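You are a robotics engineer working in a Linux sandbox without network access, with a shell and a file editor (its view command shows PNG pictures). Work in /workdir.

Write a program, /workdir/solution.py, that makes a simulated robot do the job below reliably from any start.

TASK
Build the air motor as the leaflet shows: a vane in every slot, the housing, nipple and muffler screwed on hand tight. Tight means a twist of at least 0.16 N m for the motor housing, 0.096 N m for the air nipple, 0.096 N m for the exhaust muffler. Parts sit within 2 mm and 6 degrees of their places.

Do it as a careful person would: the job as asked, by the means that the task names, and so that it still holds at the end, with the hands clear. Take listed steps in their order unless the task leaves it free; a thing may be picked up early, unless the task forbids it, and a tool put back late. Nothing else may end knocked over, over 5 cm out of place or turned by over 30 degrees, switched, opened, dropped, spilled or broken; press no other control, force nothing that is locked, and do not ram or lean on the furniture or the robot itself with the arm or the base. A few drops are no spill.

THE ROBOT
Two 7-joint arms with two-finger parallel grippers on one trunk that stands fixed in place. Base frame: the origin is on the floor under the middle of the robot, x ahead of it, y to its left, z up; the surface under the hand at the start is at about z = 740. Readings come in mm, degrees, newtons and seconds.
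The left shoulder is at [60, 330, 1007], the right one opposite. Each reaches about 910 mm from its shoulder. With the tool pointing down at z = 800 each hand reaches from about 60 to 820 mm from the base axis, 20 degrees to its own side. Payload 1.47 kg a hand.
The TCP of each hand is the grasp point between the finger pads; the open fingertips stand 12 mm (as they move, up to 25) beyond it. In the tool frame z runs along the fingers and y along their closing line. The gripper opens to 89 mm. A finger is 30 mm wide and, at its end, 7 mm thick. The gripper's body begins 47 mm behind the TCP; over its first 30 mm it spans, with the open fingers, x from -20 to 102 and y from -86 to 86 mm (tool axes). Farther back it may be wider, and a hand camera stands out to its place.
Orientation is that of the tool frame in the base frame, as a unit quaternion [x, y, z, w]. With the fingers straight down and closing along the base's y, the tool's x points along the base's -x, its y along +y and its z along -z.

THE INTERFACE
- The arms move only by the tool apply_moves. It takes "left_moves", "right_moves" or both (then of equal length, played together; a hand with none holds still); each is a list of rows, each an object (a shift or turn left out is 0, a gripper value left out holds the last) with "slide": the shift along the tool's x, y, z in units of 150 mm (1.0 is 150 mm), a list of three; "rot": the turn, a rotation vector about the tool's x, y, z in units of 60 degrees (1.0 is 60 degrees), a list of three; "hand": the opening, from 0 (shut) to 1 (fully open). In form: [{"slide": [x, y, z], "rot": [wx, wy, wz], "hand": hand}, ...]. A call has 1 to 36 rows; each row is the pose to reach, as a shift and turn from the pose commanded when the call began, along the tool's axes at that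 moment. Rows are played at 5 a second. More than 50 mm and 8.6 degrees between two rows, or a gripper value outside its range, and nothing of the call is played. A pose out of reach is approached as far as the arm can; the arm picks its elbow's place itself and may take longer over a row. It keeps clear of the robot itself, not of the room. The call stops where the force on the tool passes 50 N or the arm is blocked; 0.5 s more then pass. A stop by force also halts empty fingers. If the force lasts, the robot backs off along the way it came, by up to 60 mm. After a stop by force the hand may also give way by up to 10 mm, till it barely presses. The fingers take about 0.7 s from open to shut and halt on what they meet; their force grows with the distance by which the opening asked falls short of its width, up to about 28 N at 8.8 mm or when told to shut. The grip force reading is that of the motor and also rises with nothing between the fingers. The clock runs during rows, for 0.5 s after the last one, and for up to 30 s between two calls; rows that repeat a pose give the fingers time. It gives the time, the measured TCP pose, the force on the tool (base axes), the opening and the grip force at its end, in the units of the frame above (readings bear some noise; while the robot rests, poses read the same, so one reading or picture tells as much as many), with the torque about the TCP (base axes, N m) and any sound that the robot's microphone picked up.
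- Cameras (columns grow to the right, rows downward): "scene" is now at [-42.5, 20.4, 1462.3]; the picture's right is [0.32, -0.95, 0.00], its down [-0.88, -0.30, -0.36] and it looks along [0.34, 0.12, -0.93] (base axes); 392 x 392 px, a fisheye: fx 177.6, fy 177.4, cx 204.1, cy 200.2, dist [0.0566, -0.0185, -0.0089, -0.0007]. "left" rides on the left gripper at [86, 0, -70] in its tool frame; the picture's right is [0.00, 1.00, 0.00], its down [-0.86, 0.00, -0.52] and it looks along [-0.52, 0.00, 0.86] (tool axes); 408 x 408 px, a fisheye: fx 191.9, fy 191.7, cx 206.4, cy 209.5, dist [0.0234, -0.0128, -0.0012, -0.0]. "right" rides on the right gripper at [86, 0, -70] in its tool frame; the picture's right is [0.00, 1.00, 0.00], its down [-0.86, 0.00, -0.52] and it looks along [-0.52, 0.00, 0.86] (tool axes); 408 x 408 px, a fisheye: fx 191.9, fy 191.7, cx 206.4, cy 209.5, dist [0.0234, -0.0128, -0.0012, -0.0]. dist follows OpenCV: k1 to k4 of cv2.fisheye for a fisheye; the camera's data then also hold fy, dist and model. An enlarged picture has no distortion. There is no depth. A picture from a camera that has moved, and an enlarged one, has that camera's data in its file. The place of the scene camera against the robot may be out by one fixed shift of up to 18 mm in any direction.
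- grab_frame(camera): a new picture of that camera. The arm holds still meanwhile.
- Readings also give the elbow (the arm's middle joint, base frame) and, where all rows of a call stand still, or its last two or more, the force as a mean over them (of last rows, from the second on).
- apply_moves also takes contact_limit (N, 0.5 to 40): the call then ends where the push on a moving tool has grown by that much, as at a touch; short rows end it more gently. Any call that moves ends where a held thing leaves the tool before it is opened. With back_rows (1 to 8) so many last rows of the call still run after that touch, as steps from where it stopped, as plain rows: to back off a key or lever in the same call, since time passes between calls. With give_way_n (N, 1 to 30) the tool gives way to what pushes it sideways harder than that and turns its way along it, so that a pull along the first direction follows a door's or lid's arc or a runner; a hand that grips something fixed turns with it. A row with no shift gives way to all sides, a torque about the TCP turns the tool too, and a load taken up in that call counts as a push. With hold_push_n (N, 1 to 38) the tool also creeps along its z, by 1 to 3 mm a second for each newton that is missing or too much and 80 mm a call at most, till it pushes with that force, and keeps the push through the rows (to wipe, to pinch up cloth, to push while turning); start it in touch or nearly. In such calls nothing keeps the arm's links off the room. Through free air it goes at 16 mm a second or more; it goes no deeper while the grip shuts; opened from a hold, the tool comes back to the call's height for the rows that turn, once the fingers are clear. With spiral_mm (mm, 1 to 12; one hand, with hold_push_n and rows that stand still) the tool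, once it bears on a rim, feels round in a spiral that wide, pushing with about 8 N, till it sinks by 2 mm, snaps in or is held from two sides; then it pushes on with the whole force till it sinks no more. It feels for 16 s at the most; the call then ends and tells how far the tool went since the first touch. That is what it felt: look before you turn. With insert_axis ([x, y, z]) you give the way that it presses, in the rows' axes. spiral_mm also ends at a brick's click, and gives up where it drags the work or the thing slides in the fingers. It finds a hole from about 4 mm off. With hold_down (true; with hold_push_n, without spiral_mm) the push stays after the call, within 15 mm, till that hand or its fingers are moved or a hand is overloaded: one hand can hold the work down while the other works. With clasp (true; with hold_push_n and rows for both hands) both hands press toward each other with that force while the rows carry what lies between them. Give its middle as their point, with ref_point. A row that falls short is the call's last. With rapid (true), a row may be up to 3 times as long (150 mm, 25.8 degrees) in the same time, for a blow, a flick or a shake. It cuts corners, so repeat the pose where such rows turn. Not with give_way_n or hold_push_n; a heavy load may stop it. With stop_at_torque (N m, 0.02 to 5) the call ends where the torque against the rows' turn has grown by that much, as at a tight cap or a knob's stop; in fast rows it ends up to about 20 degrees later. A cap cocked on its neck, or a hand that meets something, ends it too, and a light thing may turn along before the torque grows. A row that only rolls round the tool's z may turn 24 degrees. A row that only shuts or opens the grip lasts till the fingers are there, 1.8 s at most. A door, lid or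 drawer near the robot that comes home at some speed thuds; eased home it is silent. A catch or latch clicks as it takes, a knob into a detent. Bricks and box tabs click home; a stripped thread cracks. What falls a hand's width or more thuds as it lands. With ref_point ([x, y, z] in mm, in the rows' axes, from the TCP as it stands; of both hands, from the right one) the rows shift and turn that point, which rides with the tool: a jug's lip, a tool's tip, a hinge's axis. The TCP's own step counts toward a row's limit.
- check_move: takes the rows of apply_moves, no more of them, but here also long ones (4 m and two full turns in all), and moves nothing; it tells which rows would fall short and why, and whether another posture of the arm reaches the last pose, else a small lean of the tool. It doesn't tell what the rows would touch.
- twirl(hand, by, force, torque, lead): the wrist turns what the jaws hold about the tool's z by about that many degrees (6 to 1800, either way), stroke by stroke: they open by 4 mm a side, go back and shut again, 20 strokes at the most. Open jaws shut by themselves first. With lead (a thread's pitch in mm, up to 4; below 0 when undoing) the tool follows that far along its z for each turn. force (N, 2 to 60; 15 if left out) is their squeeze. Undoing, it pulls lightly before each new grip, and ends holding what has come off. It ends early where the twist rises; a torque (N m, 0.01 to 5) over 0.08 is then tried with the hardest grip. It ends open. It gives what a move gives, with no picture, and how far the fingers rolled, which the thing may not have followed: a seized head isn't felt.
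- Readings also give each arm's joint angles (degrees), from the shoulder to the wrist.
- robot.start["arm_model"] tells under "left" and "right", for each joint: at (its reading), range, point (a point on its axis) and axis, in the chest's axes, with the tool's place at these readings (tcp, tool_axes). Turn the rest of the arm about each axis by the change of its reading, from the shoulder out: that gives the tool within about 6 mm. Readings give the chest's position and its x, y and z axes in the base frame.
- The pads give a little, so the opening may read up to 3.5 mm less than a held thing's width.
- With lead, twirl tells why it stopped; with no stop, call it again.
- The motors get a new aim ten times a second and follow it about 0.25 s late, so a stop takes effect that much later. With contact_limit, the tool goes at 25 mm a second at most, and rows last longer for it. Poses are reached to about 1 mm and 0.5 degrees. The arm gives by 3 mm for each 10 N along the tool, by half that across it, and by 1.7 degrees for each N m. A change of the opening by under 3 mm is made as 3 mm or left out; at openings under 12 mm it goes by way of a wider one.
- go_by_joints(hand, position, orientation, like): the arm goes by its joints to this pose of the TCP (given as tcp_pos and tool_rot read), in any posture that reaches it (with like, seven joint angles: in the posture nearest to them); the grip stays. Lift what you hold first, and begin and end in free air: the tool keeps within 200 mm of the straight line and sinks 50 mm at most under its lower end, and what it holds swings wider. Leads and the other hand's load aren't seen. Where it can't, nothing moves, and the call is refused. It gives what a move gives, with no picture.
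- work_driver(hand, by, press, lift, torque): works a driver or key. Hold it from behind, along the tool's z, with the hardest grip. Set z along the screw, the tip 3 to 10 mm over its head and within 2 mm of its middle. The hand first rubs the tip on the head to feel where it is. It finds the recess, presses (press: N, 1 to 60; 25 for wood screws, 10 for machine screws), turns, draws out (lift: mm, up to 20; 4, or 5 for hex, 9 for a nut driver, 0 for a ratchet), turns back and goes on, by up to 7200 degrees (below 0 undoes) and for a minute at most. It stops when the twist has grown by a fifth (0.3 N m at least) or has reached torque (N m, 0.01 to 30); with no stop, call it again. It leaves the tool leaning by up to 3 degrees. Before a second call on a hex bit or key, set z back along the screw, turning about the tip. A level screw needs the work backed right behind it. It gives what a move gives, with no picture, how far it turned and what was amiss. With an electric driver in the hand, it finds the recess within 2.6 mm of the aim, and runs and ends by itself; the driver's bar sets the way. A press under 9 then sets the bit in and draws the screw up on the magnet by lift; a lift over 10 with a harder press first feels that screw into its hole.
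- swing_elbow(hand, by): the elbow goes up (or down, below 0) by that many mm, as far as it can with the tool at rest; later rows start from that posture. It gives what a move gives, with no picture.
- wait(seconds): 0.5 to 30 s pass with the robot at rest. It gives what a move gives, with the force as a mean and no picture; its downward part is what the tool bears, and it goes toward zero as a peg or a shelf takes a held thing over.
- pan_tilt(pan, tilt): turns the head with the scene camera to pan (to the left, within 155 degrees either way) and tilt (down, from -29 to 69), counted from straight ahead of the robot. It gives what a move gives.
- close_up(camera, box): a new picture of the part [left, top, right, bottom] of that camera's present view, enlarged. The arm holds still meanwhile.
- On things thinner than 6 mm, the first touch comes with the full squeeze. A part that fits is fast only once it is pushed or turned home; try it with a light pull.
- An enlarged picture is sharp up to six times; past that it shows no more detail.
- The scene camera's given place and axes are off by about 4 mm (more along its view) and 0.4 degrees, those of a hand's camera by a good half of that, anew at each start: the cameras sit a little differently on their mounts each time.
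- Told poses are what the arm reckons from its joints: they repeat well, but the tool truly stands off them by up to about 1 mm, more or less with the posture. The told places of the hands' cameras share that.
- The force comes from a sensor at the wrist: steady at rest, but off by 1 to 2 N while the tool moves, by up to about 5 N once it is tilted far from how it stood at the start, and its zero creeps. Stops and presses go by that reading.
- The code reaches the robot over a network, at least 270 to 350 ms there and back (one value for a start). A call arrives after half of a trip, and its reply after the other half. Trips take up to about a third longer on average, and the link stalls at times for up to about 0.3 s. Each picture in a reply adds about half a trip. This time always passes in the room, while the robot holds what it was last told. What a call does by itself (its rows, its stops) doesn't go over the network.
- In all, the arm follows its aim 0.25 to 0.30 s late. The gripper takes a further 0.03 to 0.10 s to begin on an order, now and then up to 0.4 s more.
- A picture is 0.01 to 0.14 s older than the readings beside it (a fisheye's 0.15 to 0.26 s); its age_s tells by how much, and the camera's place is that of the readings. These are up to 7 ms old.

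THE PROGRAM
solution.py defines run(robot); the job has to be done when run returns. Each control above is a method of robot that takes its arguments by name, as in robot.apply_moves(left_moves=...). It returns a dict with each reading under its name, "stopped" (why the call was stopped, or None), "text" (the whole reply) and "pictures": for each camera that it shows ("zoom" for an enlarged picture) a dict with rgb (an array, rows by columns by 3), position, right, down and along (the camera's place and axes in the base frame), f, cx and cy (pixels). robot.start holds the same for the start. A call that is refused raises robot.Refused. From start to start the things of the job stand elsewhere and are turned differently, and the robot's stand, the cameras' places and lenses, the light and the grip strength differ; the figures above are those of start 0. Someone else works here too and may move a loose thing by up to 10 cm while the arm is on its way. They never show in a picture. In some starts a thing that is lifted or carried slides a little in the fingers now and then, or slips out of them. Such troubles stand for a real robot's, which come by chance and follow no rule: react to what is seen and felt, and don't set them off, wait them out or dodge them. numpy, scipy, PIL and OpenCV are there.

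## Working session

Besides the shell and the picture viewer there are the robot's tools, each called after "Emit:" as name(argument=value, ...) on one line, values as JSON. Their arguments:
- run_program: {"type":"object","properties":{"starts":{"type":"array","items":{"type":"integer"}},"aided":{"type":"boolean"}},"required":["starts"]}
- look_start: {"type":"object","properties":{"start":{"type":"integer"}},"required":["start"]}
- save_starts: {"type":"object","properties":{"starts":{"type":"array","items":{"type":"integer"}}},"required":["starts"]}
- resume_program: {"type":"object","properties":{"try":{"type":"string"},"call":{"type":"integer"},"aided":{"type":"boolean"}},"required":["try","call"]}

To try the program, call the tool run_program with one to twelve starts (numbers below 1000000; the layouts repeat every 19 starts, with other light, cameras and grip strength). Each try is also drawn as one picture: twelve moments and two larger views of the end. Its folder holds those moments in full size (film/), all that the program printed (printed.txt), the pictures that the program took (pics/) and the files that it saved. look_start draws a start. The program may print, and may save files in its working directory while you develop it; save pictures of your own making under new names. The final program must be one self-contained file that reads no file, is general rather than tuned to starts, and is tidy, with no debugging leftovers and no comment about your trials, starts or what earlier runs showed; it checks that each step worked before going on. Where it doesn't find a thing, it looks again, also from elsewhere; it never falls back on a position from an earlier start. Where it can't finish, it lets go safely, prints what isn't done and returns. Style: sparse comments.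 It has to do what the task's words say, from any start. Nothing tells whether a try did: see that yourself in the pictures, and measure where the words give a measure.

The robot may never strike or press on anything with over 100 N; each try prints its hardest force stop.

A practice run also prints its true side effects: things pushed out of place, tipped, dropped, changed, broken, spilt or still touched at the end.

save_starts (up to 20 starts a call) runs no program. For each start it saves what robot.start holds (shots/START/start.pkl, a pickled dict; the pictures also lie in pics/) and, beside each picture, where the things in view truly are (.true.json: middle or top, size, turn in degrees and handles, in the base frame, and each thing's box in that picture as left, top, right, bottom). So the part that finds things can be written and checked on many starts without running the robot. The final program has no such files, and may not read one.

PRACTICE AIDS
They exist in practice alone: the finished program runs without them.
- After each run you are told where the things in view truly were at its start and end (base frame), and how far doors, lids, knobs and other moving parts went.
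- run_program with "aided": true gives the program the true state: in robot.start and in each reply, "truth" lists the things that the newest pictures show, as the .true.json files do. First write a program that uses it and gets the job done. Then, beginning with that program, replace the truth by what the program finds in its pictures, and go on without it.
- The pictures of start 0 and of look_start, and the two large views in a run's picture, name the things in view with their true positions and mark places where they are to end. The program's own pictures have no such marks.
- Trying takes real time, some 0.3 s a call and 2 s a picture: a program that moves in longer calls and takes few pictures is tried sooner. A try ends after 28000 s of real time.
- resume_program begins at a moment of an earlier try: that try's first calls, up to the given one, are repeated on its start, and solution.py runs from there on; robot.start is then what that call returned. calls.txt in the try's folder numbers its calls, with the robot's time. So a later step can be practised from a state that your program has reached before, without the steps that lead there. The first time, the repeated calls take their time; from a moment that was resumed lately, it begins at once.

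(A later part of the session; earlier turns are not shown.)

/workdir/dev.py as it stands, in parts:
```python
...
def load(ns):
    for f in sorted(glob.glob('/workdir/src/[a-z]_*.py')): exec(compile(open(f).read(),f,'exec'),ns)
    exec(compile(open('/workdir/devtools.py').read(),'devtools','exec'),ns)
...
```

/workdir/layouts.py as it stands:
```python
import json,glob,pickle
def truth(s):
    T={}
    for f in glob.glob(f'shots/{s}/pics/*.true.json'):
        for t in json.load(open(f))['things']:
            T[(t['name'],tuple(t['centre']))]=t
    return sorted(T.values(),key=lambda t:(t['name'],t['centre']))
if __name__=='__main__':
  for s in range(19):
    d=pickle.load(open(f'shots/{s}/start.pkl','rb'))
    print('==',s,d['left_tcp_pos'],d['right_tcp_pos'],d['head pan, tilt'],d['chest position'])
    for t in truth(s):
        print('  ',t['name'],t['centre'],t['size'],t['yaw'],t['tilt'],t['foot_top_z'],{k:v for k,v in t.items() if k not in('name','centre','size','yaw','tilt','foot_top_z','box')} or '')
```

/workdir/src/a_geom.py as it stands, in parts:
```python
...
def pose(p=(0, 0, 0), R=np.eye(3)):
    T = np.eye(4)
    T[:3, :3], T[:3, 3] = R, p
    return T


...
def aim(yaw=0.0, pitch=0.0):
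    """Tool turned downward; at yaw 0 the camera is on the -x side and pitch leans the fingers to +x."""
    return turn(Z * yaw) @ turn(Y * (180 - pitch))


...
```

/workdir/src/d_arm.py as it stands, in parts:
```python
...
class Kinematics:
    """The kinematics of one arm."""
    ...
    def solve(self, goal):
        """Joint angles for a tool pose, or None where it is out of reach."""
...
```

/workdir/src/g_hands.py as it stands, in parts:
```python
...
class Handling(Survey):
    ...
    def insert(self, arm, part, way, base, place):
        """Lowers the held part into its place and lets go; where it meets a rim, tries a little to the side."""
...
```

```bash
cd /workdir && cat src/f_plan.py src/g_hands.py
```

```text
# ---------------------------------------------------------------- choosing a hand and a grasp

# A low grasp has so little to hold that the fingertips go down till they touch what the part lies on.
Grasp = namedtuple('Grasp', 'tool width opening cost low', defaults=(False,))
Plan = namedtuple('Plan', 'arm start grasp goal')

# Upright parts: the height of the fingertips on the part, its width there, and the opening to come down with.
HOLDS = {BEARING: (4, 26, 36), LINER: (16, 58, 70), ROTOR: (54, 9.9, 24), VANE: (27.5, 3, 14),
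         PLATE: (7.5, 34, 46), HOUSING: (41, 64.7, 78), NIPPLE: (23, 12, 24), MUFFLER: (24, 14.5, 26)}
# Round parts that have fallen over: where along them they can be gripped, and their width there.
SIDE_HOLDS = {BEARING: [(4, 26)], LINER: [(18, 58), (30, 58)], ROTOR: [(28, 40), (68, 9.9)], PLATE: [(3, 58)],
              HOUSING: [(42, 64.7), (16, 64.7)], NIPPLE: [(14.5, 19)], MUFFLER: [(14.5, 19)]}
LEANS = {0: 0, 15: 8, -15: 8, 30: 20, -30: 20}
STEEP_LEANS = {30: 0, 37: 0, 45: 2, 53: 5, 60: 8}
CORNER = 11.5


def pinch(point, width, spin, pitch=0.0, along=0.0):
    """Tool pose that has a point between the pads, 5 mm behind their tips and at the given tool x."""
    return pose(point) @ aim(spin, pitch) @ shift(x=-along, z=5 - tip(width))


def lowered(tool, width, level):
    """A tool pose shifted along z till the lowest point of the fingers is at a level."""
    hand = hand_points(round(width))
    return shift(z=level - apply(tool, hand[hand[:, 2] > 0])[:, 2].min()) @ tool


def twins(shape, T):
    """The poses that a part could just as well be said to have."""
    if shape in (VANE, LINER, BEARING):
        return [S for S in (T, T @ shift(z=shape.height) @ turn(X * 180)) if tilt(S) < 125]
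    return [T]


def stands(shape, T):
    return min(map(tilt, twins(shape, T))) < (35 if shape is ROTOR else 8)


def upright_grasps(shape):
    level, width, opening = HOLDS[shape]
    spots = [(pitch, 0, cost) for pitch, cost in LEANS.items() if not pitch or shape is not BEARING]
    if shape is VANE:
        spots = [(pitch, along, cost + 12 * (along > 0)) for pitch, _, cost in spots for along in (-9, 9)]
    if shape is PLATE:
        spots = [(pitch, 9 * np.sign(pitch), cost) for pitch, _, cost in spots]
    for spin, (pitch, along, cost) in product(range(0, 360, 180 if shape is VANE else 15), spots):
        yield Grasp(pinch(Z * (level + 5), width, spin, pitch, along), width, opening, cost)


def end_grasps(shape, T):
    """Grasps of a lying round part by its two ends."""
    up = unit(T[2, :3] * [1, 1, 0])
    middle = pose(Z * shape.height / 2, np.c_[np.cross(Z, up), Z, up])
    for spin, along, (pitch, cost) in product((0, 180), (0, -9, 9), LEANS.items()) if abs(tilt(T) - 90) < 13 else ():
        yield Grasp(middle @ pinch((0, 0, 0), shape.height, spin, pitch, along), shape.height,
                    shape.height + 7, 20 + cost + abs(along))


def tumbled_grasps(shape, T):
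    """Grasps across a round part that lies anyhow, at any lean and as deep as may be."""
    for (level, width), lean, k, along, depth in product(SIDE_HOLDS[shape], range(-60, 61, 15), (-1, 1),
                                                         (0, -CORNER, CORNER), (3, 0, -2.5)):
        tool = pinch(Z * level, width, heading(T[2, :3]) + 90 + 90 * k, k * (tilt(T) - lean), along) @ shift(z=depth)
        yield Grasp(tool, width, width + 10, abs(lean) / 10 + abs(along) + 2 * (3 - depth) ** 2)
    yield from end_grasps(shape, T)


def fitting_grasps(shape, T):
    """Grasps of a lying fitting: by its top, leaning so that it can be stood up, by its hexagon, by one end or by both."""
    up, top = heading(T[2, :3]), 11.3 if shape is NIPPLE else 14.5
    grasps = list(end_grasps(shape, T))
    for (lean, cost), k in product(STEEP_LEANS.items(), (-1, 1)):
        level = 18.5 + 3.5 / math.cos(math.radians(lean)) + (21 - top) * math.tan(math.radians(lean))
        grasps.append(Grasp(pinch(Z * level, top, up + 90 + 90 * k, k * lean, -CORNER * k), top, 26, cost))
    for z, k in product((15, 23, 7, 29, 0), (-1, 1)):
        grasps.append(Grasp(pinch(Z * z, 19, up + 90 + 90 * k, k * 90), 19, 26, abs(z - 15) / 3 - 5))
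    for (z, side), lean, k in product(((2.5, -1), (38, 1)), (0, 15), (-1, 1)):
        grasps.append(Grasp(pinch(Z * z, 12.4, up + 90 + 90 * k, k * (90 + side * lean), side * CORNER * k), 12.4, 26, 25))
    return [grasp._replace(tool=inv(T) @ lowered(T @ grasp.tool, grasp.width, underside(shape, T) + 1.3)) for grasp in grasps]


def vane_grasps(T):
    """Grasps of a fallen vane with a corner of the leaning fingers: across it, which can stand it up, or by its ends."""
    k = int(abs(T[2, 1]) > abs(T[2, 0]))
    up, across = np.eye(3)[k] * np.sign(T[2, k]), (3, 10)[k]
    underside = pose(Z * VANE.height / 2 - up * (5, 1.5)[k], np.c_[Z, np.cross(up, Z), up])
    holds = [(x, 180, across, 0) for x in (13, 2, -10)] + [(0, 90, VANE.height, 30)]
    for (x, spin, width, cost), lean, side, gap in product(holds, (15, 30, 45, 60), (-1, 1), (10, 6)):
        tool = lowered(pinch(X * x, width, spin - 90 + 90 * side, side * lean, side * CORNER), width + gap, 1.3)
        yield Grasp(underside @ tool, width, max(13, width + gap), cost + abs(lean - 40) / 3 + 20 - 2 * gap, True)


def grasps_of(shape, T):
    """The grasps of a part to which the open fingers can come straight down."""
    if tilt(T) < 4:
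        return upright_grasps(shape)
    if stands(shape, T) or shape is VANE and tilt(T) < 25:
        grasps = upright_grasps(shape)
    elif shape is VANE:
        grasps = vane_grasps(T)
    else:
        grasps = fitting_grasps(shape, T) if lies_level(shape, T) else tumbled_grasps(shape, T)
    way = np.array([0, 8, 16, 24, 32])[:, None, None] * T[2, :3]
    return [grasp for grasp in grasps if shape.distance(apply(grasp.tool, hand_points(round(grasp.opening))) + way).min() > 1.8]


class Planner:
    """Rates tool poses for the things as they stand now."""

    def __init__(self, cell, *skip):
        self.cell, self.others, self.memory = cell, cell.others(*skip), {}

    def remember(self, rate, tool, detail):
        key = rate.__name__, (np.round(tool * [20, 20, 20, 2]) + 0.0).tobytes(), detail
        if key not in self.memory:
            self.memory[key] = rate(tool, detail)
        return self.memory[key]

    def tightness(self, tool, opening):
        if angle(tool[:3, 2], -Z) > 65:
            return math.inf
        gaps, floor = self.cell.clearance([shift(z=z) @ tool for z in (0, 7, 25, 55, 85)], opening, self.others)
        return 40 / gaps[1:].min() if min(gaps.min(), floor[0]) > 0.7 else math.inf

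    def reaches(self, tool, arm):
        """A plan leaves some reach to spare, which a hand may use up once it holds the part."""
        spare = 1 if self.cell.carried(arm) else 4
        return all(arm.kinematics.slack(shift(z=z) @ tool, spare) > 2 + spare for z in (0, 55))

    def best(self, options, arms=None):
        """The cheapest of the options (cost, [(tool, opening), ...], result) that some arm can work through."""
        rated = []
        for cost, stops, result in options:
            for tool, opening in stops:
                cost += self.remember(self.tightness, tool, opening) if cost < math.inf else 0
            if cost < math.inf:
                cost += abs(wrap(yaw_of(stops[0][0]) - yaw_of(stops[-1][0]))) / 90
                rated += [(cost + sum(arm.strain(tool) for tool, _ in stops), arm, stops, result)
                          for arm in arms or self.cell.arms if arms or not self.cell.carried(arm)]
        for _, arm, stops, result in sorted(rated, key=lambda item: item[0]):
            if all(self.remember(self.reaches, tool, arm) for tool, _ in stops):
                return arm, result
        return None, None

    def carry(self, shape, T, goals):
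        """A plan to take a shape from a pose to one of the goals (pose, cost), or None."""
        goals = [(goal, cost) for S, cost in goals for goal in twins(shape, S)]
        arm, choice = self.best(
            (grasp.cost + cost, [(start @ grasp.tool, grasp.opening), (goal @ grasp.tool, grasp.width + 7)], (start, grasp, goal))
            for start in twins(shape, T) for grasp in grasps_of(shape, start) for goal, cost in goals)
        return arm and Plan(arm, *choice)


# ---------------------------------------------------------------- picking and placing

# Heights on the base: of the first look, of the rims that are met, of letting go (as planned and at most) and of the seat.
Way = namedtuple('Way', 'hover rims drops deep seat x swerve', defaults=(0, 0))
PROBES = [(0, 0), (0, 0), (0.7, 0), (-0.7, 0), (0, 0.7), (0, -0.7), (1.4, 0), (-1.4, 0), (2.1, 0), (-2.1, 0)]
# The leans at which a fallen part may be put down, the best first.
RIGHTINGS = (0, 30, 60, 75, 90, 180)
# The opening with which the fingertips bear on a part's top.
PRESSING = {BEARING: 16, LINER: 47, ROTOR: 0, VANE: 0, PLATE: 24}

# How the shut fingers are set on a part to drag it: their lean, and how far off its middle.
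DRAGGING = ((0, 0), (0, 11), (0, 14), (20, 0), (35, 0))


class Handling(Survey):
    def approach(self, part, arm, tool, opening):
        """Goes to just above a tool pose at a part and has a last look; gives the corrected pose and the height over it."""
        shape, before = part.shape, part.frame
        rise = max(40, spot(lowered(tool, opening, apply(before, shape.hull)[:, 2].max() + 18))[2] - spot(tool)[2])
        self.travel(arm, shift(z=rise) @ tool, opening)
        look = self.expect if self.in_sight(arm, part) else self.see
        look(arm, part, *((3, (3, 3, 0.3, 1, 1, 1)) if part.carrier and shape is VANE else (12,)))
        k = 2 if 20 < tilt(before) < 160 else 0
        spin = wrap(heading(part.frame[:3, k]) - heading(before[:3, k])) * bool(k or shape.period)
        if norm(part.middle - middle_of(shape, before)) > 7 or abs(spin) > 12:
            raise Trouble(f'the {shape.name} has moved')
        return pose(part.middle) @ turn(Z * spin) @ pose(-middle_of(shape, before)) @ tool, rise

    def seize(self, part, arm, grasp):
        shape = part.shape
        tool, rise = self.approach(part, arm, part.frame @ grasp.tool, grasp.opening)
        part.lost = True
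        if shape is BEARING and stands(shape, part.frame):
            tool, rise = self.feel_top(arm, part, tool), 27
            arm.move(shift(z=12) @ tool, grasp.opening, 4, rest=3)
        self.descend(arm, shift(z=1.5 * grasp.low) @ tool, rise - 15)
        if grasp.low and arm.touch(9):
            arm.move(shift(z=-1.8) @ arm.aimed, rest=1)
            note('touch', arm, tool)
        for opening in (grasp.width + 3, max(0, grasp.width - 4)) if grasp.low or shape is BEARING else (0,):
            arm.grip(opening)
        note('grip', arm, tool, arm.opening)
        if arm.empty or not grasp.width - 5 < arm.opening < grasp.width + 2:
            raise Trouble(f'the fingers missed the {shape.name}')
        self.take(arm, part)

    def feel_top(self, arm, part, tool):
        """Corrects the height of a bearing and of its grasp by a touch, since it leaves the fingers little to hold."""
        level, width, _ = HOLDS[BEARING]
        top = shift(z=BEARING.height - level + tip(PRESSING[BEARING]) - tip(width)) @ tool
        arm.move(shift(z=20) @ top, PRESSING[BEARING], 10, rest=2)
        if not arm.move(shift(z=4) @ top, step=4, contact_limit=4) or not arm.touch(12, 3):
            raise Trouble('the bearing is not at the height at which it was seen')
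        note('touch', arm, top)
        error = shift(z=spot(arm.tool)[2] - spot(top)[2])
        part.local = inv(part.frame @ inv(part.local)) @ error @ part.frame
        arm.lift(6, 3)
        return error @ tool

    def descend(self, arm, tool, height):
        """Comes straight down to a tool pose, feeling for anything in the way."""
        near, close = shift(z=height) @ tool, shift(z=5) @ tool
        arm.move(near, rest=1)
        arm.play(arm.route(near, close, 5) + arm.route(close, tool, 1.7) + [tool], contact_limit=4)
        note('down', arm, tool)
        if spot(arm.tool)[2] - spot(tool)[2] > 3:
            raise Trouble('the fingers came down on something')
        arm.settle(tool, contact_limit=4)

    def take(self, arm, part):
        """Notes that the fingers hold a part; they have pushed it to their middle and squared it up."""
        local = inv(arm.tool) @ part.frame
        middle, axis = middle_of(part.shape, local), local[:3, 2]
        square = turn(np.degrees(np.cross(axis, unit(axis * ([1, 0, 1] if abs(axis[1]) < 0.7 else Y)))))
        part.put(arm.tool @ pose(middle * [1, 0, 1]) @ square @ pose(-middle) @ local, arm)

    def pick(self, part, plan):
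        note('plan', part.shape.name, plan.arm.side, show(plan.start @ plan.grasp.tool), show(plan.goal @ plan.grasp.tool))
        part.put(plan.start, part.carrier)
        self.seize(part, plan.arm, plan.grasp)
        plan.arm.lift(20, 5)

    def check_held(self, arm, part):
        if arm.empty or not self.see_held(arm, part):
            part.lost = True
            raise Trouble(f'the {part.shape.name} is not in the fingers as it was')

    def lower(self, arm, part, path, heights):
        """Lowers the held part along path(z), slowly at the given heights; gives the height reached."""
        floor = spot(path(0))[2]
        z, rows = spot(part.frame)[2] - floor, []
        while z > heights[-1]:
            z = max(heights[-1], z - np.clip(min(z - h for h in heights if z > h - 3) / 2, 1.1, 5))
            rows.append(path(z) @ inv(part.local))
        arm.play(rows + rows[-1:], contact_limit=5)
        note('lower', arm, rows[-1], spot(part.frame)[2] - floor)
        return spot(part.frame)[2] - floor

    def release(self, arm, part, T, carrier=None):
        arm.grip(max(arm.opening + 8, 13))
        part.put(T, carrier)
        arm.lift(45, 8, rest=2)

    def see_base(self, arm, base):
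        self.see_manifold(arm)
        if base.shape is ROTOR:
            base.local = shift(z=ROTOR_SEAT) @ turn(Z * heading(base.local[:3, 0]))
            self.expect(arm, base, 2, (1, 1, 0.05, 0.1, 0.1, 8), [turn(Z * a) for a in sorted(range(-24, 25, 6), key=abs)])

    def align(self, arm, part, base, place, looks):
        """Brings the held part to a place on the base, going by what the camera sees of both."""
        for _ in range(looks):
            self.see_base(arm, base)
            goal = base.frame @ place @ inv(part.local)
            error = norm(spot(inv(base.frame @ place) @ part.frame)[:2])
            note('align', arm, goal, error)
            if error < 1.2 and norm(turn_of(inv(arm.tool) @ goal)) < 1.5:
                return
            arm.move(goal, rest=1)

    def insert(self, arm, part, way, base, place):
        """Lowers the held part into its place and lets go; where it meets a rim, tries a little to the side."""
        drop, entry = place[2, 3], way.rims[0] + 5
        swerve = way.swerve * (unit(spot(place) * [1, 1, 0]) if way.x else X)

        def at(z, probe=(0, 0)):
            aside = apply(turn(Z * yaw_of(place @ inv(part.local))), (*probe, 0))
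            return pose(aside + Z * (z - drop) + swerve * np.clip((z - 37) / 5, 0, 1)) @ place

        self.travel(arm, base.frame @ at(way.hover) @ inv(part.local))
        self.check_held(arm, part)
        self.align(arm, part, base, at(way.hover), 1)
        for k, probe in enumerate(PROBES):
            above = base.frame @ at(entry + 6 * (k == 1), probe) @ inv(part.local)
            if not arm.move(above, step=5, rest=2, contact_limit=8) and not k:
                raise Trouble(f'something is in the way of the {part.shape.name}')
            if k == 1 or part.shape is not VANE:
                self.check_held(arm, part)
            self.align(arm, part, base, at(entry, probe), 3)
            path, heights = lambda z: base.frame @ at(z, probe), (*way.rims, drop - 2)
            height = self.lower(arm, part, path, heights)
            for _ in way.rims if part.shape not in (VANE, BEARING) else ():
                before = height
                if height > way.deep and not arm.empty:
                    arm.wiggle()
                    height = self.lower(arm, part, path, heights)
                if height > before - 2:
                    break
            if height < way.deep + 0.6 * min(k, 2) or arm.empty:
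                return self.release(arm, part, base.frame @ at(way.seat), base)
            if part.shape is VANE and not k and height > way.rims[0] + 1.8:
                # Meeting the rotor early, the vane must have slid down in the fingers.
                part.put(shift(z=way.rims[0] + 0.6 - height) @ part.frame, arm)
        self.put_away(arm, part)
        raise Trouble(f'the {part.shape.name} does not go in')

    def free_places(self, part, lean):
        """Poses on a clear patch of the bench, the handiest first, with the part turned up to at most a lean."""
        shape, T = part.shape, part.frame
        T = turn(Y * min(0, lean - tilt(T))) @ turn(Z * -heading(T[:3, 2])) @ T
        rest = shift(*-middle_of(shape, T)[:2], self.bench - underside(shape, T)) @ T
        places = self.centre * [1, 1, 0] + grid(np.arange(-190, -60, 30), np.arange(-240, 241, 30), [0])
        rooms = room(places[:, None] + disc(shape.radius + 20, 10) + Z * (self.bench + 5), self.others(part))
        aside = sum(200 * arm.sign for arm in self.arms if arm.cramped)
        costs = norm(places[:, :2] - self.centre[:2] - (-140, aside), axis=1) / 20 - rooms.min(1)
        return [pose(places[k]) @ S @ rest for k in np.argsort(costs)[:12:3] if rooms[k].min() > 5 for S in spins(360, 30)]

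    def set_down(self, arm, part, T):
        self.travel(arm, shift(z=35) @ T @ inv(part.local))
        if arm.empty:
            raise Trouble(f'the {part.shape.name} is not in the fingers')
        seen = self.see_held(arm, part)
        arm.move(shift(z=30) @ T @ inv(part.local))
        if self.lower(arm, part, lambda z: shift(z=z) @ T, (0, -4) if seen else (20, 10, 0, -8)) > (5 if seen else 25):
            raise Trouble(f'something is in the way of the {part.shape.name}')
        self.release(arm, part, T)

    def in_hand(self, part, goals):
        """The best of the goals (pose, cost) to which the hand that holds a part can bring it, or None."""
        arm = part.carrier
        options = ((cost, [(shift(z=3) @ T @ inv(part.local), arm.opening + 8)], k) for k, (T, cost) in enumerate(goals))
        return Planner(self, part).best(options, [arm])[1]

    def put_away(self, arm, part):
        """Sets a held part down on the bench, as upright as may be, to be looked for afresh."""
        for lean in RIGHTINGS:
            goals = [(T, k / 6) for k, T in enumerate(self.free_places(part, lean))]
            k = self.in_hand(part, goals)
            if k is not None:
                self.set_down(arm, part, goals[k][0])
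                part.lost = True
                return
        raise Trouble(f'there is no room to put the {part.shape.name} down')

    def relay(self, part, planner, goals):
        """A plan that brings a part to a place on the bench where it can be taken better, or None."""
        shape, start = part.shape, part.frame
        level = lies_level(shape, start)
        for T in self.free_places(part, 180 * level) if level or stands(shape, start) else ():
            plan = planner.carry(shape, start, [(T, 0)])
            if plan and planner.carry(shape, T, goals):
                return plan
        for lean in (180,) if level else RIGHTINGS:
            places = [T for T in self.free_places(part, lean) if tilt(T) < tilt(start) - 5 or norm(spot(T) - spot(start)) > 50]
            plan = planner.carry(shape, start, [(T, k / 6) for k, T in enumerate(places)])
            if plan:
                return plan
        return None

    def drag_plan(self, part):
        """The hand, its pose with the fingertips on top of a part, and the shift that draws the part into the open."""
        planner, hull = Planner(self, part), apply(part.frame, part.shape.hull)
        top = hull[hull[:, 2] > hull[:, 2].max() - 1.5].mean(0)
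        steps = [S[:3, 0] * 35 for S in spins(360, 30)]
        gaps = np.array([[room(hull + step * t, planner.others).min() for t in (0, 0.15, 0.5, 1)] for step in steps])
        ways = [k for k in np.argsort(-gaps[:, -1]) if gaps[k].min() > gaps[k, 0] - 1][:4]
        options = []
        for S, (lean, along), spin in product(spins(360, 30), DRAGGING, range(0, 360, 90)):
            tool = S @ turn(Y * lean) @ aim(spin)
            hand = apply(tool, hand_points(0))
            tool = pose(top - hand[hand[:, 2] < hand[:, 2].min() + 0.3].mean(0)) @ tool @ shift(along)
            options += [(lean / 10 + along / 3 - gaps[k, -1], [(pose(steps[k] * t + Z) @ tool, 0) for t in (0, 0.5, 1)],
                         (tool, steps[k])) for k in ways]
        arm, choice = planner.best(options)
        if not arm:
            part.lost = True
            raise Trouble(f'no hand can get at the {part.shape.name}')
        return arm, *choice

    def drag(self, part):
        """Draws a part out of a spot that is too tight for the fingers."""
        arm, tool, step = self.drag_plan(part)
        tool, _ = self.approach(part, arm, tool, 0)
        part.lost = True
        self.descend(arm, shift(z=4) @ tool, 20)
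        if arm.touch(12, 3):
            arm.move(shift(z=-1.2) @ arm.aimed)
            arm.move(pose(step) @ arm.aimed, step=3, contact_limit=15)
            part.local = pose(step) @ part.local
        note('drag', step, arm.read('ft_force'))
        arm.lift(45, 8, rest=2)

    def fetch(self, part, goals):
        """Takes a part so that the hand can bring it to one of the goals, by way of the bench if need be."""
        shape = part.shape
        for _ in range(6):
            if not part.carrier:
                part.put(levelled(shape, part.frame, self.bench))
            planner, ready = Planner(self, part), stands(shape, part.frame) or lies_level(shape, part.frame)
            plan = ready and planner.carry(shape, part.frame, goals)
            if plan:
                return self.pick(part, plan)
            plan = self.relay(part, planner, goals)
            if plan:
                self.pick(part, plan)
                self.set_down(plan.arm, part, plan.goal)
            elif part.carrier:
                break
            else:
                self.drag(part)
            if not (plan and ready):
                part.lost = True
                self.find_again(part)
        part.lost = True
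        raise Trouble(f'no hand can bring the {shape.name} to its place')
```

```bash
cd /workdir && cat src/h_job.py; cat full.py; cat final.py; cat dev.py | head -80
```

```text
# ---------------------------------------------------------------- the job

LOWER_BEARING = Way(82, (34,), (31,), 33.2, 26)
LINER_WAY = Way(82, (PIN_TOP,), (34,), 38, 34)
ROTOR_WAY = Way(82, (62.4, 34), (ROTOR_SEAT,), 29.5, ROTOR_SEAT, swerve=-1.5)
VANE_WAY = Way(70, (43.2,), (17.1, 22.1, 25.6, 30.6), 36, 7.6, 14.2, 0.5)
PLATE_WAY = Way(125, (106, PIN_TOP), (70,), 72.5, 70)
UPPER_BEARING = Way(125, (106, 84.2), (81.2,), 84.5, 76)
HOUSING_WAY = Way(125, (76, 45, 34), (27.3,), 29.8, 27.3)
NIPPLE_WAY = Way(50, (DECK,), (17.7,), 19.9, 17.7, PORT_X)
MUFFLER_WAY = Way(50, (DECK,), (17.7,), 19.9, 17.7, -PORT_X)

# The part's place and final height, the fingertips' height, the width gripped, the longest stroke and the twist to reach.
Thread = namedtuple('Thread', 'x seat level width opening strokes twist')
THREADS = {HOUSING: Thread(0, 22.6, 64, 64.7, 75, (92, 70, 50, 30), 0.26),
           NIPPLE: Thread(PORT_X, 13.8, 26, 17, 25, (54, 48), 0.16),
           MUFFLER: Thread(-PORT_X, 13.8, 26, 17, 25, (54, 48), 0.16)}
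SPARE_TURN = 10
TRIES = 12


class Job(Handling):
    def __init__(self, robot):
        super().__init__(robot)
        self.mounted = []

    def places(self, part, way):
        """The base that takes a part, and the poses (with their costs) in which it may be let go there."""
        if part.shape is VANE:
            rotor = self.the(ROTOR)
            free = [S for S in spins(360, 60) if all(angle(S[:3, 0], spot(vane.local) * [1, 1, 0]) > 30
                                                     for vane in self.carried(rotor))]
            return rotor, [(S @ shift(way.x, 0, z) @ F, (z - way.drops[0]) / 2)
                           for S, z, F in product(free, way.drops, spins(360, 180))]
        keyed = part.shape.period == 360
        return self.the(MANIFOLD), [(shift(way.x, 0, way.drops[0]) @ S, 0) for S in spins(0 if keyed else 360, 15)]

    def nearest_arm(self, part):
        return min(self.arms, key=lambda arm: norm(spot(arm.tool) - part.middle))

    def height_of(self, part):
        """How far above its seat a mounted part is seen, close by and at a slant; infinite where no side shows it."""
        shape, seat = part.shape, part.local
        play = 1.5 if shape is VANE else 0.3
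        turns = spins(60, 7.5) if shape.period == 60 else [np.eye(4)]
        guesses = [shift(z=z) @ S for z in ((0, 2, 7, 13, 20) if shape is VANE else (0, 2, 4.5, 7)) for S in turns]
        for arm in chain([self.nearest_arm(part)], self.walk_round(shape, part.frame)):
            sight = apply(part.frame, Z * shape.height) - spot(arm.tool @ arm.mount)
            if angle(sight, -Z) < 14 or norm(sight) > 260 or angle(sight, (arm.tool @ arm.mount)[:3, 2]) > 55:
                continue
            self.see_base(arm, part.carrier)
            view = self.see(arm, part, 1, (play, play, 2, 1.5, 1.5, 5), guesses)
            seen = view and (shape is not VANE or view.share('umber', apply(part.frame, grid(range(-3, 4), [0], [35.6]))) > 0.5)
            height, spin = part.local[2, 3], heading(part.local[:3, 0])
            part.local = pose(spot(seat)) @ turn(Z * spin) if shape.period == 60 else seat
            note('SEAT', shape.name, height if seen else None, seat[2, 3])
            if seen:
                return height - seat[2, 3]
        return math.inf

    def press(self, part):
        """Pushes a part down with the fingertips, rubbing it about where it sticks; True where it is felt to be down."""
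        gap, planner, near = PRESSING[part.shape], Planner(self, part), self.nearest_arm(part)
        tools = [pinch(Z * (part.shape.height + 5), gap, spin, 0, along)
                 for spin, along in product(range(0, 360, 15), (-9, 9) if part.shape is VANE else (0,))]
        options = [(abs(wrap(yaw_of(part.frame @ T) - yaw_of(near.tool))) / 30, [(shift(z=2) @ part.frame @ T, gap)], T)
                   for T in tools]
        arm, tool = planner.best(options, [near])
        if not arm:
            arm, tool = planner.best(options)
        if not arm:
            return True
        self.travel(arm, shift(z=45) @ part.frame @ tool, gap)
        self.see_base(arm, part.carrier)
        tool = part.frame @ tool
        arm.move(shift(z=35) @ tool, rest=1)
        arm.play([shift(z=z) @ tool for z in (30, 25, 20, 16, 12, 9, *np.arange(7, -5, -1.0))], contact_limit=4)
        note('down', arm, tool)
        for radius, force in ((1.2, 5), (1.8, 10), (1.8, 20)) if part.shape is not VANE else ():
            if 2 < spot(arm.tool)[2] - spot(tool)[2] < 12:
                arm.rub(radius, force)
                note('down', arm, tool)
        down = spot(arm.tool)[2] - spot(tool)[2] < 2.5
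        arm.lift(45, 8, rest=2)
        return down

    def seat(self, part):
        """Makes sure that a part is on its seat. A cocked bearing looks much like a seated one, so it is always pressed."""
        limit = 4 if part.shape is VANE else 2.7
        height = limit if part.shape is BEARING else self.height_of(part)
        if limit - 1.2 < height < math.inf and part.shape in PRESSING:
            height = self.height_of(part) if self.press(part) else math.inf
        if height > limit:
            part.lost = height == math.inf or part.shape is not VANE
            raise Trouble(f'the {part.shape.name} is not on its seat')

    def mount(self, part, way):
        base, places = self.places(part, way)
        if part.carrier is not base:
            goals = [(base.frame @ place, cost) for place, cost in places]
            if part.carrier not in self.arms:
                self.fetch(part, goals)
            k = self.in_hand(part, goals)
            if k is None:
                self.put_away(part.carrier, part)
                raise Trouble(f'the hand cannot bring the {part.shape.name} to its place')
            arm, place = part.carrier, places[k][0]
            try:
                self.insert(arm, part, way, base, place)
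            except Trouble:
                if part.carrier is arm and arm.empty and norm(spot(inv(base.frame @ place) @ part.frame)[:2]) < 3:
                    part.put(base.frame @ shift(z=way.seat - place[2, 3]) @ place, base)
                raise
        self.seat(part)
        self.mounted.append(part)

    def mount_rotor(self):
        """The liner is free to swing about its pin till the rotor is in, so it is checked again after a mishap."""
        liner, rotor = self.the(LINER), self.the(ROTOR)
        if rotor.mishaps and rotor.carrier is None:
            self.mount(liner, LINER_WAY)
        self.mount(rotor, ROTOR_WAY)

    def mount_vane(self):
        """Goes on with the vane at hand, else takes one that has fallen or the next in the rack."""
        waiting = [vane for vane in self.all(VANE) if vane not in self.mounted]
        vane = min(waiting, key=lambda vane: (vane.carrier not in (*self.arms, self.the(ROTOR)), vane.mishaps // 3,
                                              vane.carrier is not None, -vane.middle[1]))
        self.mount(vane, VANE_WAY)

    def stroke_plan(self, planner, manifold, thread):
        """The hand, first tool pose on the manifold and length of the strokes that screw a part down."""
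        def tool(spin):
            return pinch((thread.x, 0, thread.level + 5), thread.width, spin)

        for stroke in thread.strokes:
            steps = np.linspace(0, stroke + SPARE_TURN, 2 + stroke // 15)
            arm, spin = planner.best((0, [(manifold @ tool(spin - step), thread.opening) for step in steps], spin)
                                     for spin in range(0, 360, 6))
            if arm:
                return arm, tool(spin), stroke
        return None

    def screw(self, part):
        manifold, thread = self.the(MANIFOLD), THREADS[part.shape]
        plan = self.stroke_plan(Planner(self, part), manifold.frame, thread)
        if not plan:
            raise Trouble(f'no hand can turn the {part.shape.name}')
        arm, first, stroke = plan
        note('strokes', arm.side, yaw_of(manifold.frame @ first), stroke)
        self.travel(arm, manifold.frame @ shift(z=50) @ first, thread.opening)
        self.see_manifold(arm)
        first = manifold.frame @ first
        self.descend(arm, first, 40)
        for _ in range(1600 // stroke):
            zero = arm.read('ft_torque')[2]
            if not thread.width - 4 < arm.grip(thread.width - 4.6) < thread.width + 4:
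                raise Trouble(f'the fingers missed the {part.shape.name}')
            rolls = [*np.linspace(6, stroke, 2 + stroke // 22), stroke]
            free = arm.nudge([turn(Z * a) for a in rolls], stop_at_torque=0.08)
            note('stroke', arm.opening, arm.read('ft_torque')[2] - zero, arm.read('ft_force'), free)
            tight = not free and self.tighten(arm, yaw_of(first) - stroke - SPARE_TURN, zero + thread.twist)
            arm.grip(thread.opening)
            if tight:
                break
            if free:
                arm.nudge([turn(Z * -a) for a in rolls])
            arm.settle(first)
        else:
            raise Trouble(f'the {part.shape.name} does not get tight')
        arm.lift(50, 8, rest=2)
        part.local = shift(z=thread.seat - part.local[2, 3]) @ part.local
        if self.height_of(part) > 2:
            raise Trouble(f'the {part.shape.name} is not screwed home')

    def tighten(self, arm, last_yaw, twist):
        """Turns on in small steps with the hardest grip; True once the twist is there."""
        arm.grip(0)
        while wrap(yaw_of(arm.tool) - last_yaw) > 1.5:
            arm.nudge([turn(Z * 2.5)] * 3)
            note('tighten', arm.opening, arm.read('ft_torque')[2], twist)
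            if arm.read('ft_torque')[2] > twist:
                return True
        return False

    def place_manifold(self):
        """Slides the manifold a little where it is too far off for the hands, or too near a leaflet."""
        manifold = self.the(MANIFOLD)
        start, planner = manifold.frame, Planner(self, *self.things)

        def workable(T):
            return room(apply(T, [Z * 75]), self.leaflets(), 99)[0] > 72 and all(
                any(all(planner.reaches(T @ pinch((x, 0, 31), 17, spin + a), arm) for a in (-32, 0, 32)) for arm in self.arms)
                for x, spin in ((PORT_X, 180), (-PORT_X, 0)))

        if workable(start):
            return
        loose = self.others(*(thing for thing in self.things if thing.rests_on(manifold)))
        outline = grid(np.linspace(-82, 82, 21), np.linspace(-33, 33, 9), [5])
        for step in sorted(disc(130, 7), key=lambda step: (norm(spot(start) + step - self.centre) > 45, norm(step * [1, 4, 0]))):
            goal = pose(step) @ start
            way = np.array([apply(pose(step * t) @ start, outline) for t in (0.5, 1)])
            if room(way, loose).min() < 4 or not workable(shift(5) @ goal):
                continue
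            grasps = [Grasp(pinch((x, 0, 13), 66, spin, pitch), 66, 80, cost + abs(x) / 30)
                      for x, spin, (pitch, cost) in product((-60, -30, 60), (0, 180), LEANS.items())]
            arm, grasp = Planner(self).best((grasp.cost, [(start @ grasp.tool, 80)], grasp) for grasp in grasps)
            if arm:
                self.seize(manifold, arm, grasp)
                arm.move(pose((spot(goal) - spot(manifold.frame)) * [1, 1, 0]) @ arm.aimed, step=4, rest=1, contact_limit=15)
                self.release(arm, manifold, manifold.frame)
                return self.see_manifold(arm)
        raise Trouble('the manifold is out of reach')

    def recover(self):
        """Finds out what each hand still holds, and puts down what has shifted in it beyond telling."""
        for arm in self.arms:
            for part in self.carried(arm):
                arm.grip(arm.asked)
                if arm.empty or part.shape is MANIFOLD:
                    part.put(part.frame)
                    part.lost = True
                elif part.lost:
                    self.put_away(arm, part)
            if not self.carried(arm) and arm.opening < 80:
                arm.grip(max(arm.opening + 8, 13))
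            if arm.cramped:
                self.refresh(arm)

    def persist(self, step, *arguments):
        """Does a step, clearing up and trying again where it goes wrong."""
        for tries in range(TRIES):
            try:
                if tries:
                    self.recover()
                if step != self.survey:
                    for thing in self.things:
                        if thing.lost:
                            thing.mishaps += 1
                            self.find_again(thing)
                    self.place_manifold()
                return step(*arguments)
            except Trouble as trouble:
                note('TROUBLE', trouble)
                if tries == TRIES - 1 or isinstance(trouble, Impasse):
                    raise

    def steps(self):
        yield 'finding the parts', self.survey
        bearings = self.all(BEARING)
        yield 'first bearing', self.mount, bearings[0], LOWER_BEARING
        yield 'liner', self.mount, self.the(LINER), LINER_WAY
        yield 'rotor', self.mount_rotor
        for k in range(6):
            yield f'vane {k + 1}', self.mount_vane
        yield 'end plate', self.mount, self.the(PLATE), PLATE_WAY
        yield 'second bearing', self.mount, bearings[1], UPPER_BEARING
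        for shape, way in ((HOUSING, HOUSING_WAY), (NIPPLE, NIPPLE_WAY), (MUFFLER, MUFFLER_WAY)):
            yield f'putting on the {shape.name}', self.mount, self.the(shape), way
            yield f'screwing down the {shape.name}', self.screw, self.the(shape)

    def clear_hands(self):
        with suppress(Trouble):
            self.recover()
        for arm in self.arms:
            with suppress(Trouble):
                for part in self.carried(arm):
                    self.put_away(arm, part)
            with suppress(Trouble):
                self.transit(arm, arm.home)

    def build(self):
        for k, (name, *step) in enumerate(self.steps()):
            if k < DEV.get('done', 0): continue  # dev
            note('STEP', k, name, *[a.read('joint angles').round()[[0, 1, 2, 6]] for a in self.arms])
            try:
                self.persist(*step)
            except Trouble as trouble:
                print(f'Not done: {name} and all after it ({trouble}).')
                break
        else:
            print('The air motor is built.')
        self.clear_hands()
import sys; sys.path.insert(0,'/workdir')
import dev; dev.load_run(globals())
def run(robot):
    c=begin(robot,Job,None)
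    DEV['cap']=4000
    try: c.build()
    except Exception: traceback.print_exc(file=LOG); print('CRASH')
    print('steps',DEV.get('done'),'troubles',DEV.get('troubles',0))
    finish()
"""writes the self-contained program"""
import ast,glob,sys,re
src=''.join(open(f).read() for f in sorted(glob.glob('/workdir/src/*.py')))
lines=src.split('\n'); drop=set()
for n in ast.walk(ast.parse(src)):
    if isinstance(n,ast.Expr) and isinstance(n.value,ast.Call) and getattr(n.value.func,'id','')=='note': drop|=set(range(n.lineno-1,n.end_lineno))
out='\n'.join(l for k,l in enumerate(lines) if k not in drop and not l.endswith('# dev')).rstrip('\n')
out=out.replace('for k, (name, *step) in enumerate(self.steps()):','for name, *step in self.steps():')
out+='\n\n\ndef run(robot):\n    Job(robot).build()\n'
ast.parse(out); assert not re.search(r'\b(note|show|DEV)\b[(.\[]',out)
open(sys.argv[1] if len(sys.argv)>1 else '/workdir/solution.py','w').write(out); print(out.count('\n'),'lines')
"""development helpers: load src pieces into a namespace, draw fits"""
import glob,pickle,sys,os
def source():
    return ''.join(open(f).read() for f in sorted(glob.glob('/workdir/src/[a-z]_*.py')))
def load(ns):
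    for f in sorted(glob.glob('/workdir/src/[a-z]_*.py')): exec(compile(open(f).read(),f,'exec'),ns)
    exec(compile(open('/workdir/devtools.py').read(),'devtools','exec'),ns)
def load_run(ns):
    load(ns); exec(compile(open('/workdir/devrun.py').read(),'devrun','exec'),ns)
```

```bash
cd /workdir && cat devrun.py | head -90; cat fake.py | head -40; cat tr.sh
```

```text
"""logging, state saving and resuming for practice runs (exec'd into the program's namespace)"""
import time,traceback
class Counting:
    def __init__(s,robot,n=0): s._r,s.n=robot,n; s.truth=None; s.start=robot.start; s.Refused=robot.Refused
    def __getattr__(s,k):
        f=getattr(s._r,k)
        def g(**a):
            s.n+=1
            if DEV['cell'].link.reading['t']>DEV.get('cap',1e9): raise RuntimeError('time cap')
            cut=DEV.pop('inject',None) if k=='apply_moves' else None
            if cut:
                key=[x for x in a if x.endswith('_moves')][0]; rows=a[key][:cut+3]; w=DEV['cell'].link.reading[key[:-5]+'opening']
                for row in rows[cut:]: row['hand']=min(1,(w+12)/89)
                f(**{key:rows}); s.n+=1; r=dict(f(**{key:[{'hand':0}]*4})); r['stopped']='INJECTED drop'; log('INJECT',cut); return r
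            r=f(**a); s.truth=r.get('truth',s.truth)
            extra=[l for l in r.get('text','').split('\n') if any(w in l.lower() for w in('sound','heard','thud','crack','click'))]
            if extra: log('SOUND',extra)
            if r.get('stopped') and 'changed by as much' not in r['stopped'] and 'the torque' not in r['stopped']: log('STOP',r['stopped'][:200])
            short=[l for l in r.get('text','').split('\n') if 'out of reach' in l]
            if short: log('REACH',short[0][:220])
            return r
        return g
DEV={}
LOG=open('log.txt','w')
def log(*a): print(f"[{DEV['robot'].n} {DEV['cell'].link.reading['t']:.0f}s]",*a,flush=True,file=LOG)
def note(kind,*a):
    if kind in('see','held','confirm'):
        view,thing,T,score,others=a; n=DEV['robot'].n
        d=spot(T)-spot(thing.frame); r=turn_of(T@inv(thing.frame))
        if kind=='held': R=thing.carrier.tool[:3,:3]; d=(middle_of(thing.shape,T)-thing.middle)@R; r=r@R
        if kind=='see' and thing.carrier: d=spot(inv(thing.carrier.frame)@T)
        log(kind,thing.shape.name,f'{score:.2f}',show(T),'d',d,'r',r.round(1))
        Image.fromarray(draw(view,[(thing.shape,T)],2,others,f'{n} {kind} {thing.shape.name} {score:.2f}')).save(f'o{n:03d}.jpg',quality=88)
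        DEV.setdefault('views',[]).append((n,kind,thing.shape.name,dump(view),thing.frame,T,[(s.name,S) for s,S in others],[(x.tool,x.opening) for x in DEV['cell'].arms]))
    elif kind=='inspect':
        views,thing,T,score,others=a; n=DEV['robot'].n
        log(kind,thing.shape.name,f'{score:.2f}',show(T),'seed',spot(thing.frame))
        Image.fromarray(np.hstack([draw(v,[(thing.shape,T)],1,others,f'{n} {kind} {score:.2f}') for v in views])).save(f'o{n:03d}.jpg',quality=88)
        DEV.setdefault('views',[]).append((n,kind,thing.shape.name,[dump(v) for v in views],thing.frame,T,[(shape_names().get(id(s)),S) for s,S in others],truth()))
    elif kind=='overview':
        view,thing=a; n=DEV['robot'].n; Image.fromarray(view.rgb).save(f'o{n:03d}.jpg',quality=88)
        DEV.setdefault('views',[]).append((n,kind,thing.shape.name,dump(view),thing.frame,None,[(shape_names().get(id(s)),S) for s,S in DEV['cell'].others(thing)],truth()))
    elif kind in('down','grip','align','lower','touch'):
        arm,goal=a[:2]; st=DEV['cell'].link.reading.get('stopped')
        log(kind,'off',spot(arm.tool)-spot(goal),turn_of(arm.tool@inv(goal)).round(1),'F',arm.read('ft_force'),*[np.round(x,2) for x in a[2:]],st or '')
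    elif kind=='STEP': DEV['done']=a[0]; log('=====',*a); save_state(DEV['cell'])
    elif kind=='TROUBLE': log('TROUBLE',*a); DEV['troubles']=DEV.get('troubles',0)+1
    else: log(kind,*[np.round(x,2) if isinstance(x,(float,np.ndarray)) else x for x in a])
def truth(): return DEV['robot'].truth
def shape_names(): return {id(v):k for k,v in globals().items() if isinstance(v,Shape)}
def save_state(cell,tag=''):
    N=shape_names(); n=DEV['robot'].n; objs=cell.things+cell.arms
    st=dict(n=n,done=DEV.get('done',0),bench=cell.bench,centre=cell.centre,start=DEV['start'],things=[(N[id(t.shape)],t.local,objs.index(t.carrier) if t.carrier else None,{k:v for k,v in vars(t).items() if k not in('shape','local','carrier','source')}|{'src':(objs.index(t.source[0]) if t.source[0] else None,t.source[1])}) for t in cell.things],mounts=[a.mount for a in cell.arms],mounted=[cell.things.index(t) for t in cell.mounted])
    pickle.dump(st,open(f'state{n}.pkl','wb')); log('STATE',tag)
def begin(robot,cls,resume=None):
    st=pickle.load(open('/workdir/runs/'+resume,'rb')) if resume else None
    R=Counting(robot,st['n'] if st else 0); now=robot.start
    if st: R.start=st['start']
    DEV.update(robot=R,start={k:v for k,v in R.start.items() if k!='truth'}); cell=DEV['cell']=cls(R)
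    if st:
        cell.link.reading=now; cell.bench=st['bench']; cell.centre=st.get('centre'); DEV['done']=st.get('done',0)
        cell.things=[Thing(globals()[n],L) for n,L,_,_ in st['things']]; objs=cell.things+cell.arms
        for t,(_,_,c,extra) in zip(cell.things,st['things']): t.carrier=objs[c] if c is not None else None; vars(t).update(extra)
        for t in cell.things:
            k,L=vars(t).pop('src',(None,t.local)); t.source=(objs[k] if k is not None else None,L)
        cell.mounted=[cell.things[k] for k in st['mounted']]
        for a,m in zip(cell.arms,st['mounts']): a.mount=m; a.calibrated=True
    return cell
def finish(): pickle.dump(DEV.get('views',[]),open('views.pkl','wb'))

def inject(seed,odds):
    """practice only: opens the hand at a random point of a part's first carry, with the given odds by part name"""
    rng=np.random.default_rng(seed); go=Arm.go; pick=Handling.pick; todo={}
    def picked(cell,part,plan):
        if id(part) not in todo: todo[id(part)]=rng.uniform(-0.25,1) if rng.random()<odds.get(part.shape.name,0) else None
        pick(cell,part,plan)
    def patched(arm,poses,opening=None):
        held=DEV['cell'].carried(arm); f=todo.get(id(held[0])) if held else None
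        if f is not None and (f<0 or len(poses)>8):
            DEV['inject']=3 if f<0 else max(1,min(33,int(f*len(poses)))); todo[id(held[0])]=None; log('DROP',held[0].shape.name,f'{f:.2f}')
        go(arm,poses,opening)
    Arm.go=patched; Handling.pick=picked
"""offline cell built from the truth"""
import dev; dev.load(globals())
from layouts import truth
LAY={0:(670,-20),1:(520,-70),2:(620,-20),3:(720,-70),4:(570,130),5:(570,130),6:(570,30),7:(620,130),8:(520,30),9:(620,-70),10:(670,130),11:(570,80),12:(520,-20),13:(620,30),14:(520,80),16:(520,80),15:(620,80),17:(620,-20),18:(670,80)}
ST=dict(enumerate([(150,1),(76,3),(120,-10),(148,2),(82,-8),(69,6),(136,-16),(138,-1),(102,6),(152,-10),(124,1),(144,3),(121,-7),(101,-10),(94,8),(146,-2),(96,8),(85,0),(138,-6)]))
class R: pass
def cell_of(s,cls=None):
    r=R(); r.start=pickle.load(open(f'/workdir/shots/{s}/start.pkl','rb')); c=(cls or Cell)(r); x,y=LAY[s]
    c.centre=np.array([x,y,740.]); c.things=[Thing(MANIFOLD,shift(x,y,740)@turn(Z*90)),Thing(LEAFLET,shift(x+ST[s][0],y+240,740)@turn(Z*ST[s][1])),Thing(LEAFLET_BACK,shift(x+106,y-240,740))]
    for rack,T in((VANE_RACK,shift(x-110,y+245,740)),(BEARING_RACK,shift(x+10,y-255.5,740))):
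        r_=Thing(rack,T); c.things+=[r_]+[Thing(sh,T@p,r_) for sh,p in RACK_PLACES[rack]]
    N={'motor housing':HOUSING,'end plate':PLATE,'cylinder liner':LINER,'exhaust muffler':MUFFLER,'slotted rotor':ROTOR,'air nipple':NIPPLE}
    for t in truth(s):
        sh=N.get(t['name'])
        if sh and not c.all(sh):
            if t['tilt']<5: T=shift(*t['centre'][:2],740)@turn(Z*(t['yaw']+180))
            else: T=shift(*t['centre'][:2],740+(37.6 if sh is ROTOR else 8.5))@turn(Z*t['yaw'])@turn(X*t['tilt'])@shift(z=-sh.height/2)
            c.things.append(Thing(sh,T))
    return c
def cell_from(state):
    st=pickle.load(open('/workdir/runs/'+state,'rb')); r=R(); r.start=st['start']; c=Job(r); c.centre=st['centre']
    c.things=[Thing(globals()[n],L) for n,L,_,_ in st['things']]; objs=c.things+c.arms
    for t,(_,_,k,extra) in zip(c.things,st['things']): t.carrier=objs[k] if k is not None else None; vars(t).update(extra)
    return c
#!/bin/bash
# tr.sh run: the troubles of a run in short
for f in runs/$1*/log.txt; do echo "## $(dirname $f|cut -c6-)"; grep -E "=====|DROP|TROUBLE|SHORT|Error|drag|STOP" $f | grep -v INJECTED | sed -E 's/===== [0-9]+ /==/; s/TROUBLE //; s/^\[([0-9]+) [0-9]+s\] /\1 /; s/putting on the //; s/the //g' | cut -c1-${2:-48} | awk '/==/{p=$0;next}{if(p)printf "\n%s: ",p;p="";printf "%s; ",$0}END{print "\nlast " p}'; done
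```

```bash
cd /workdir && cat > t35.py <<'E'
import sys,pickle,glob; sys.path.insert(0,'/workdir')
import dev; dev.load(globals())
np.set_printoptions(precision=1,suppress=True,linewidth=150)
for f in sorted(glob.glob('shots/*/start.pkl'))[:3]:
    st=pickle.load(open(f,'rb'))
    for side,sg in (('left',1),('right',-1)):
        K=Kinematics(st,side)
        print(f,side,K.shoulder)
        for p in ((300,450,1000),(540,360,1040),(540,560,1040),(500,600,1040),(500,500,1000),(560,450,1000),(600,400,1000),(580,420,980),(520,450,960)):
            T=pose((p[0],p[1]*sg,p[2]))@aim(90*sg)
            print('  ',p,K.solve(T))
E
python3 t35.py | head -22
```

```text
shots/0/start.pkl left [  60.1  330.  1007. ]
   (300, 450, 1000) [ -26.6  -42.4   -0.   147.1   -0.    75.3 -116.6]
   (540, 360, 1040) [ -3.6   0.3  -0.  104.6  -0.   75.1 -93.6]
   (540, 560, 1040) [ -25.6   10.5   -0.    92.1   -0.    77.5 -115.6]
   (500, 600, 1040) [ -31.6    7.2   -0.    96.2   -0.    76.6 -121.5]
   (500, 500, 1000) [ -21.1   -0.8   -0.   112.3   -0.    68.4 -111.1]
   (560, 450, 1000) [ -13.5    7.4   -0.   102.6   -0.    70.  -103.5]
   (600, 400, 1000) [ -7.4  13.4  -0.   94.8  -0.   71.8 -97.4]
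   (580, 420, 980) [ -9.8  10.6  -0.  101.8  -0.   67.6 -99.8]
   (520, 450, 960) [ -14.6    1.5   -0.   116.4   -0.    62.1 -104.6]
shots/0/start.pkl right [  59.9 -330.  1007. ]
   (300, 450, 1000) [ -26.5  -42.3    0.   147.1    0.    75.3 -116.6]
   (540, 360, 1040) [ -3.6   0.3   0.  104.5   0.   75.1 -93.6]
   (540, 560, 1040) [ -25.6   10.5    0.    92.    -0.    77.5 -115.6]
   (500, 600, 1040) [ -31.5    7.3    0.    96.2   -0.    76.6 -121.5]
   (500, 500, 1000) [ -21.1   -0.7    0.   112.3    0.    68.4 -111.1]
   (560, 450, 1000) [ -13.5    7.4    0.   102.5    0.    70.1 -103.5]
   (600, 400, 1000) [ -7.4  13.4   0.   94.7  -0.   71.9 -97.4]
   (580, 420, 980) [ -9.8  10.6   0.  101.7   0.   67.7 -99.8]
   (520, 450, 960) [ -14.6    1.6    0.   116.3    0.    62.1 -104.6]
shots/1/start.pkl left [  60.   330.1 1007. ]
   (300, 450, 1000) [ -26.6  -42.4   -0.   147.1   -0.    75.3 -116.5]
```

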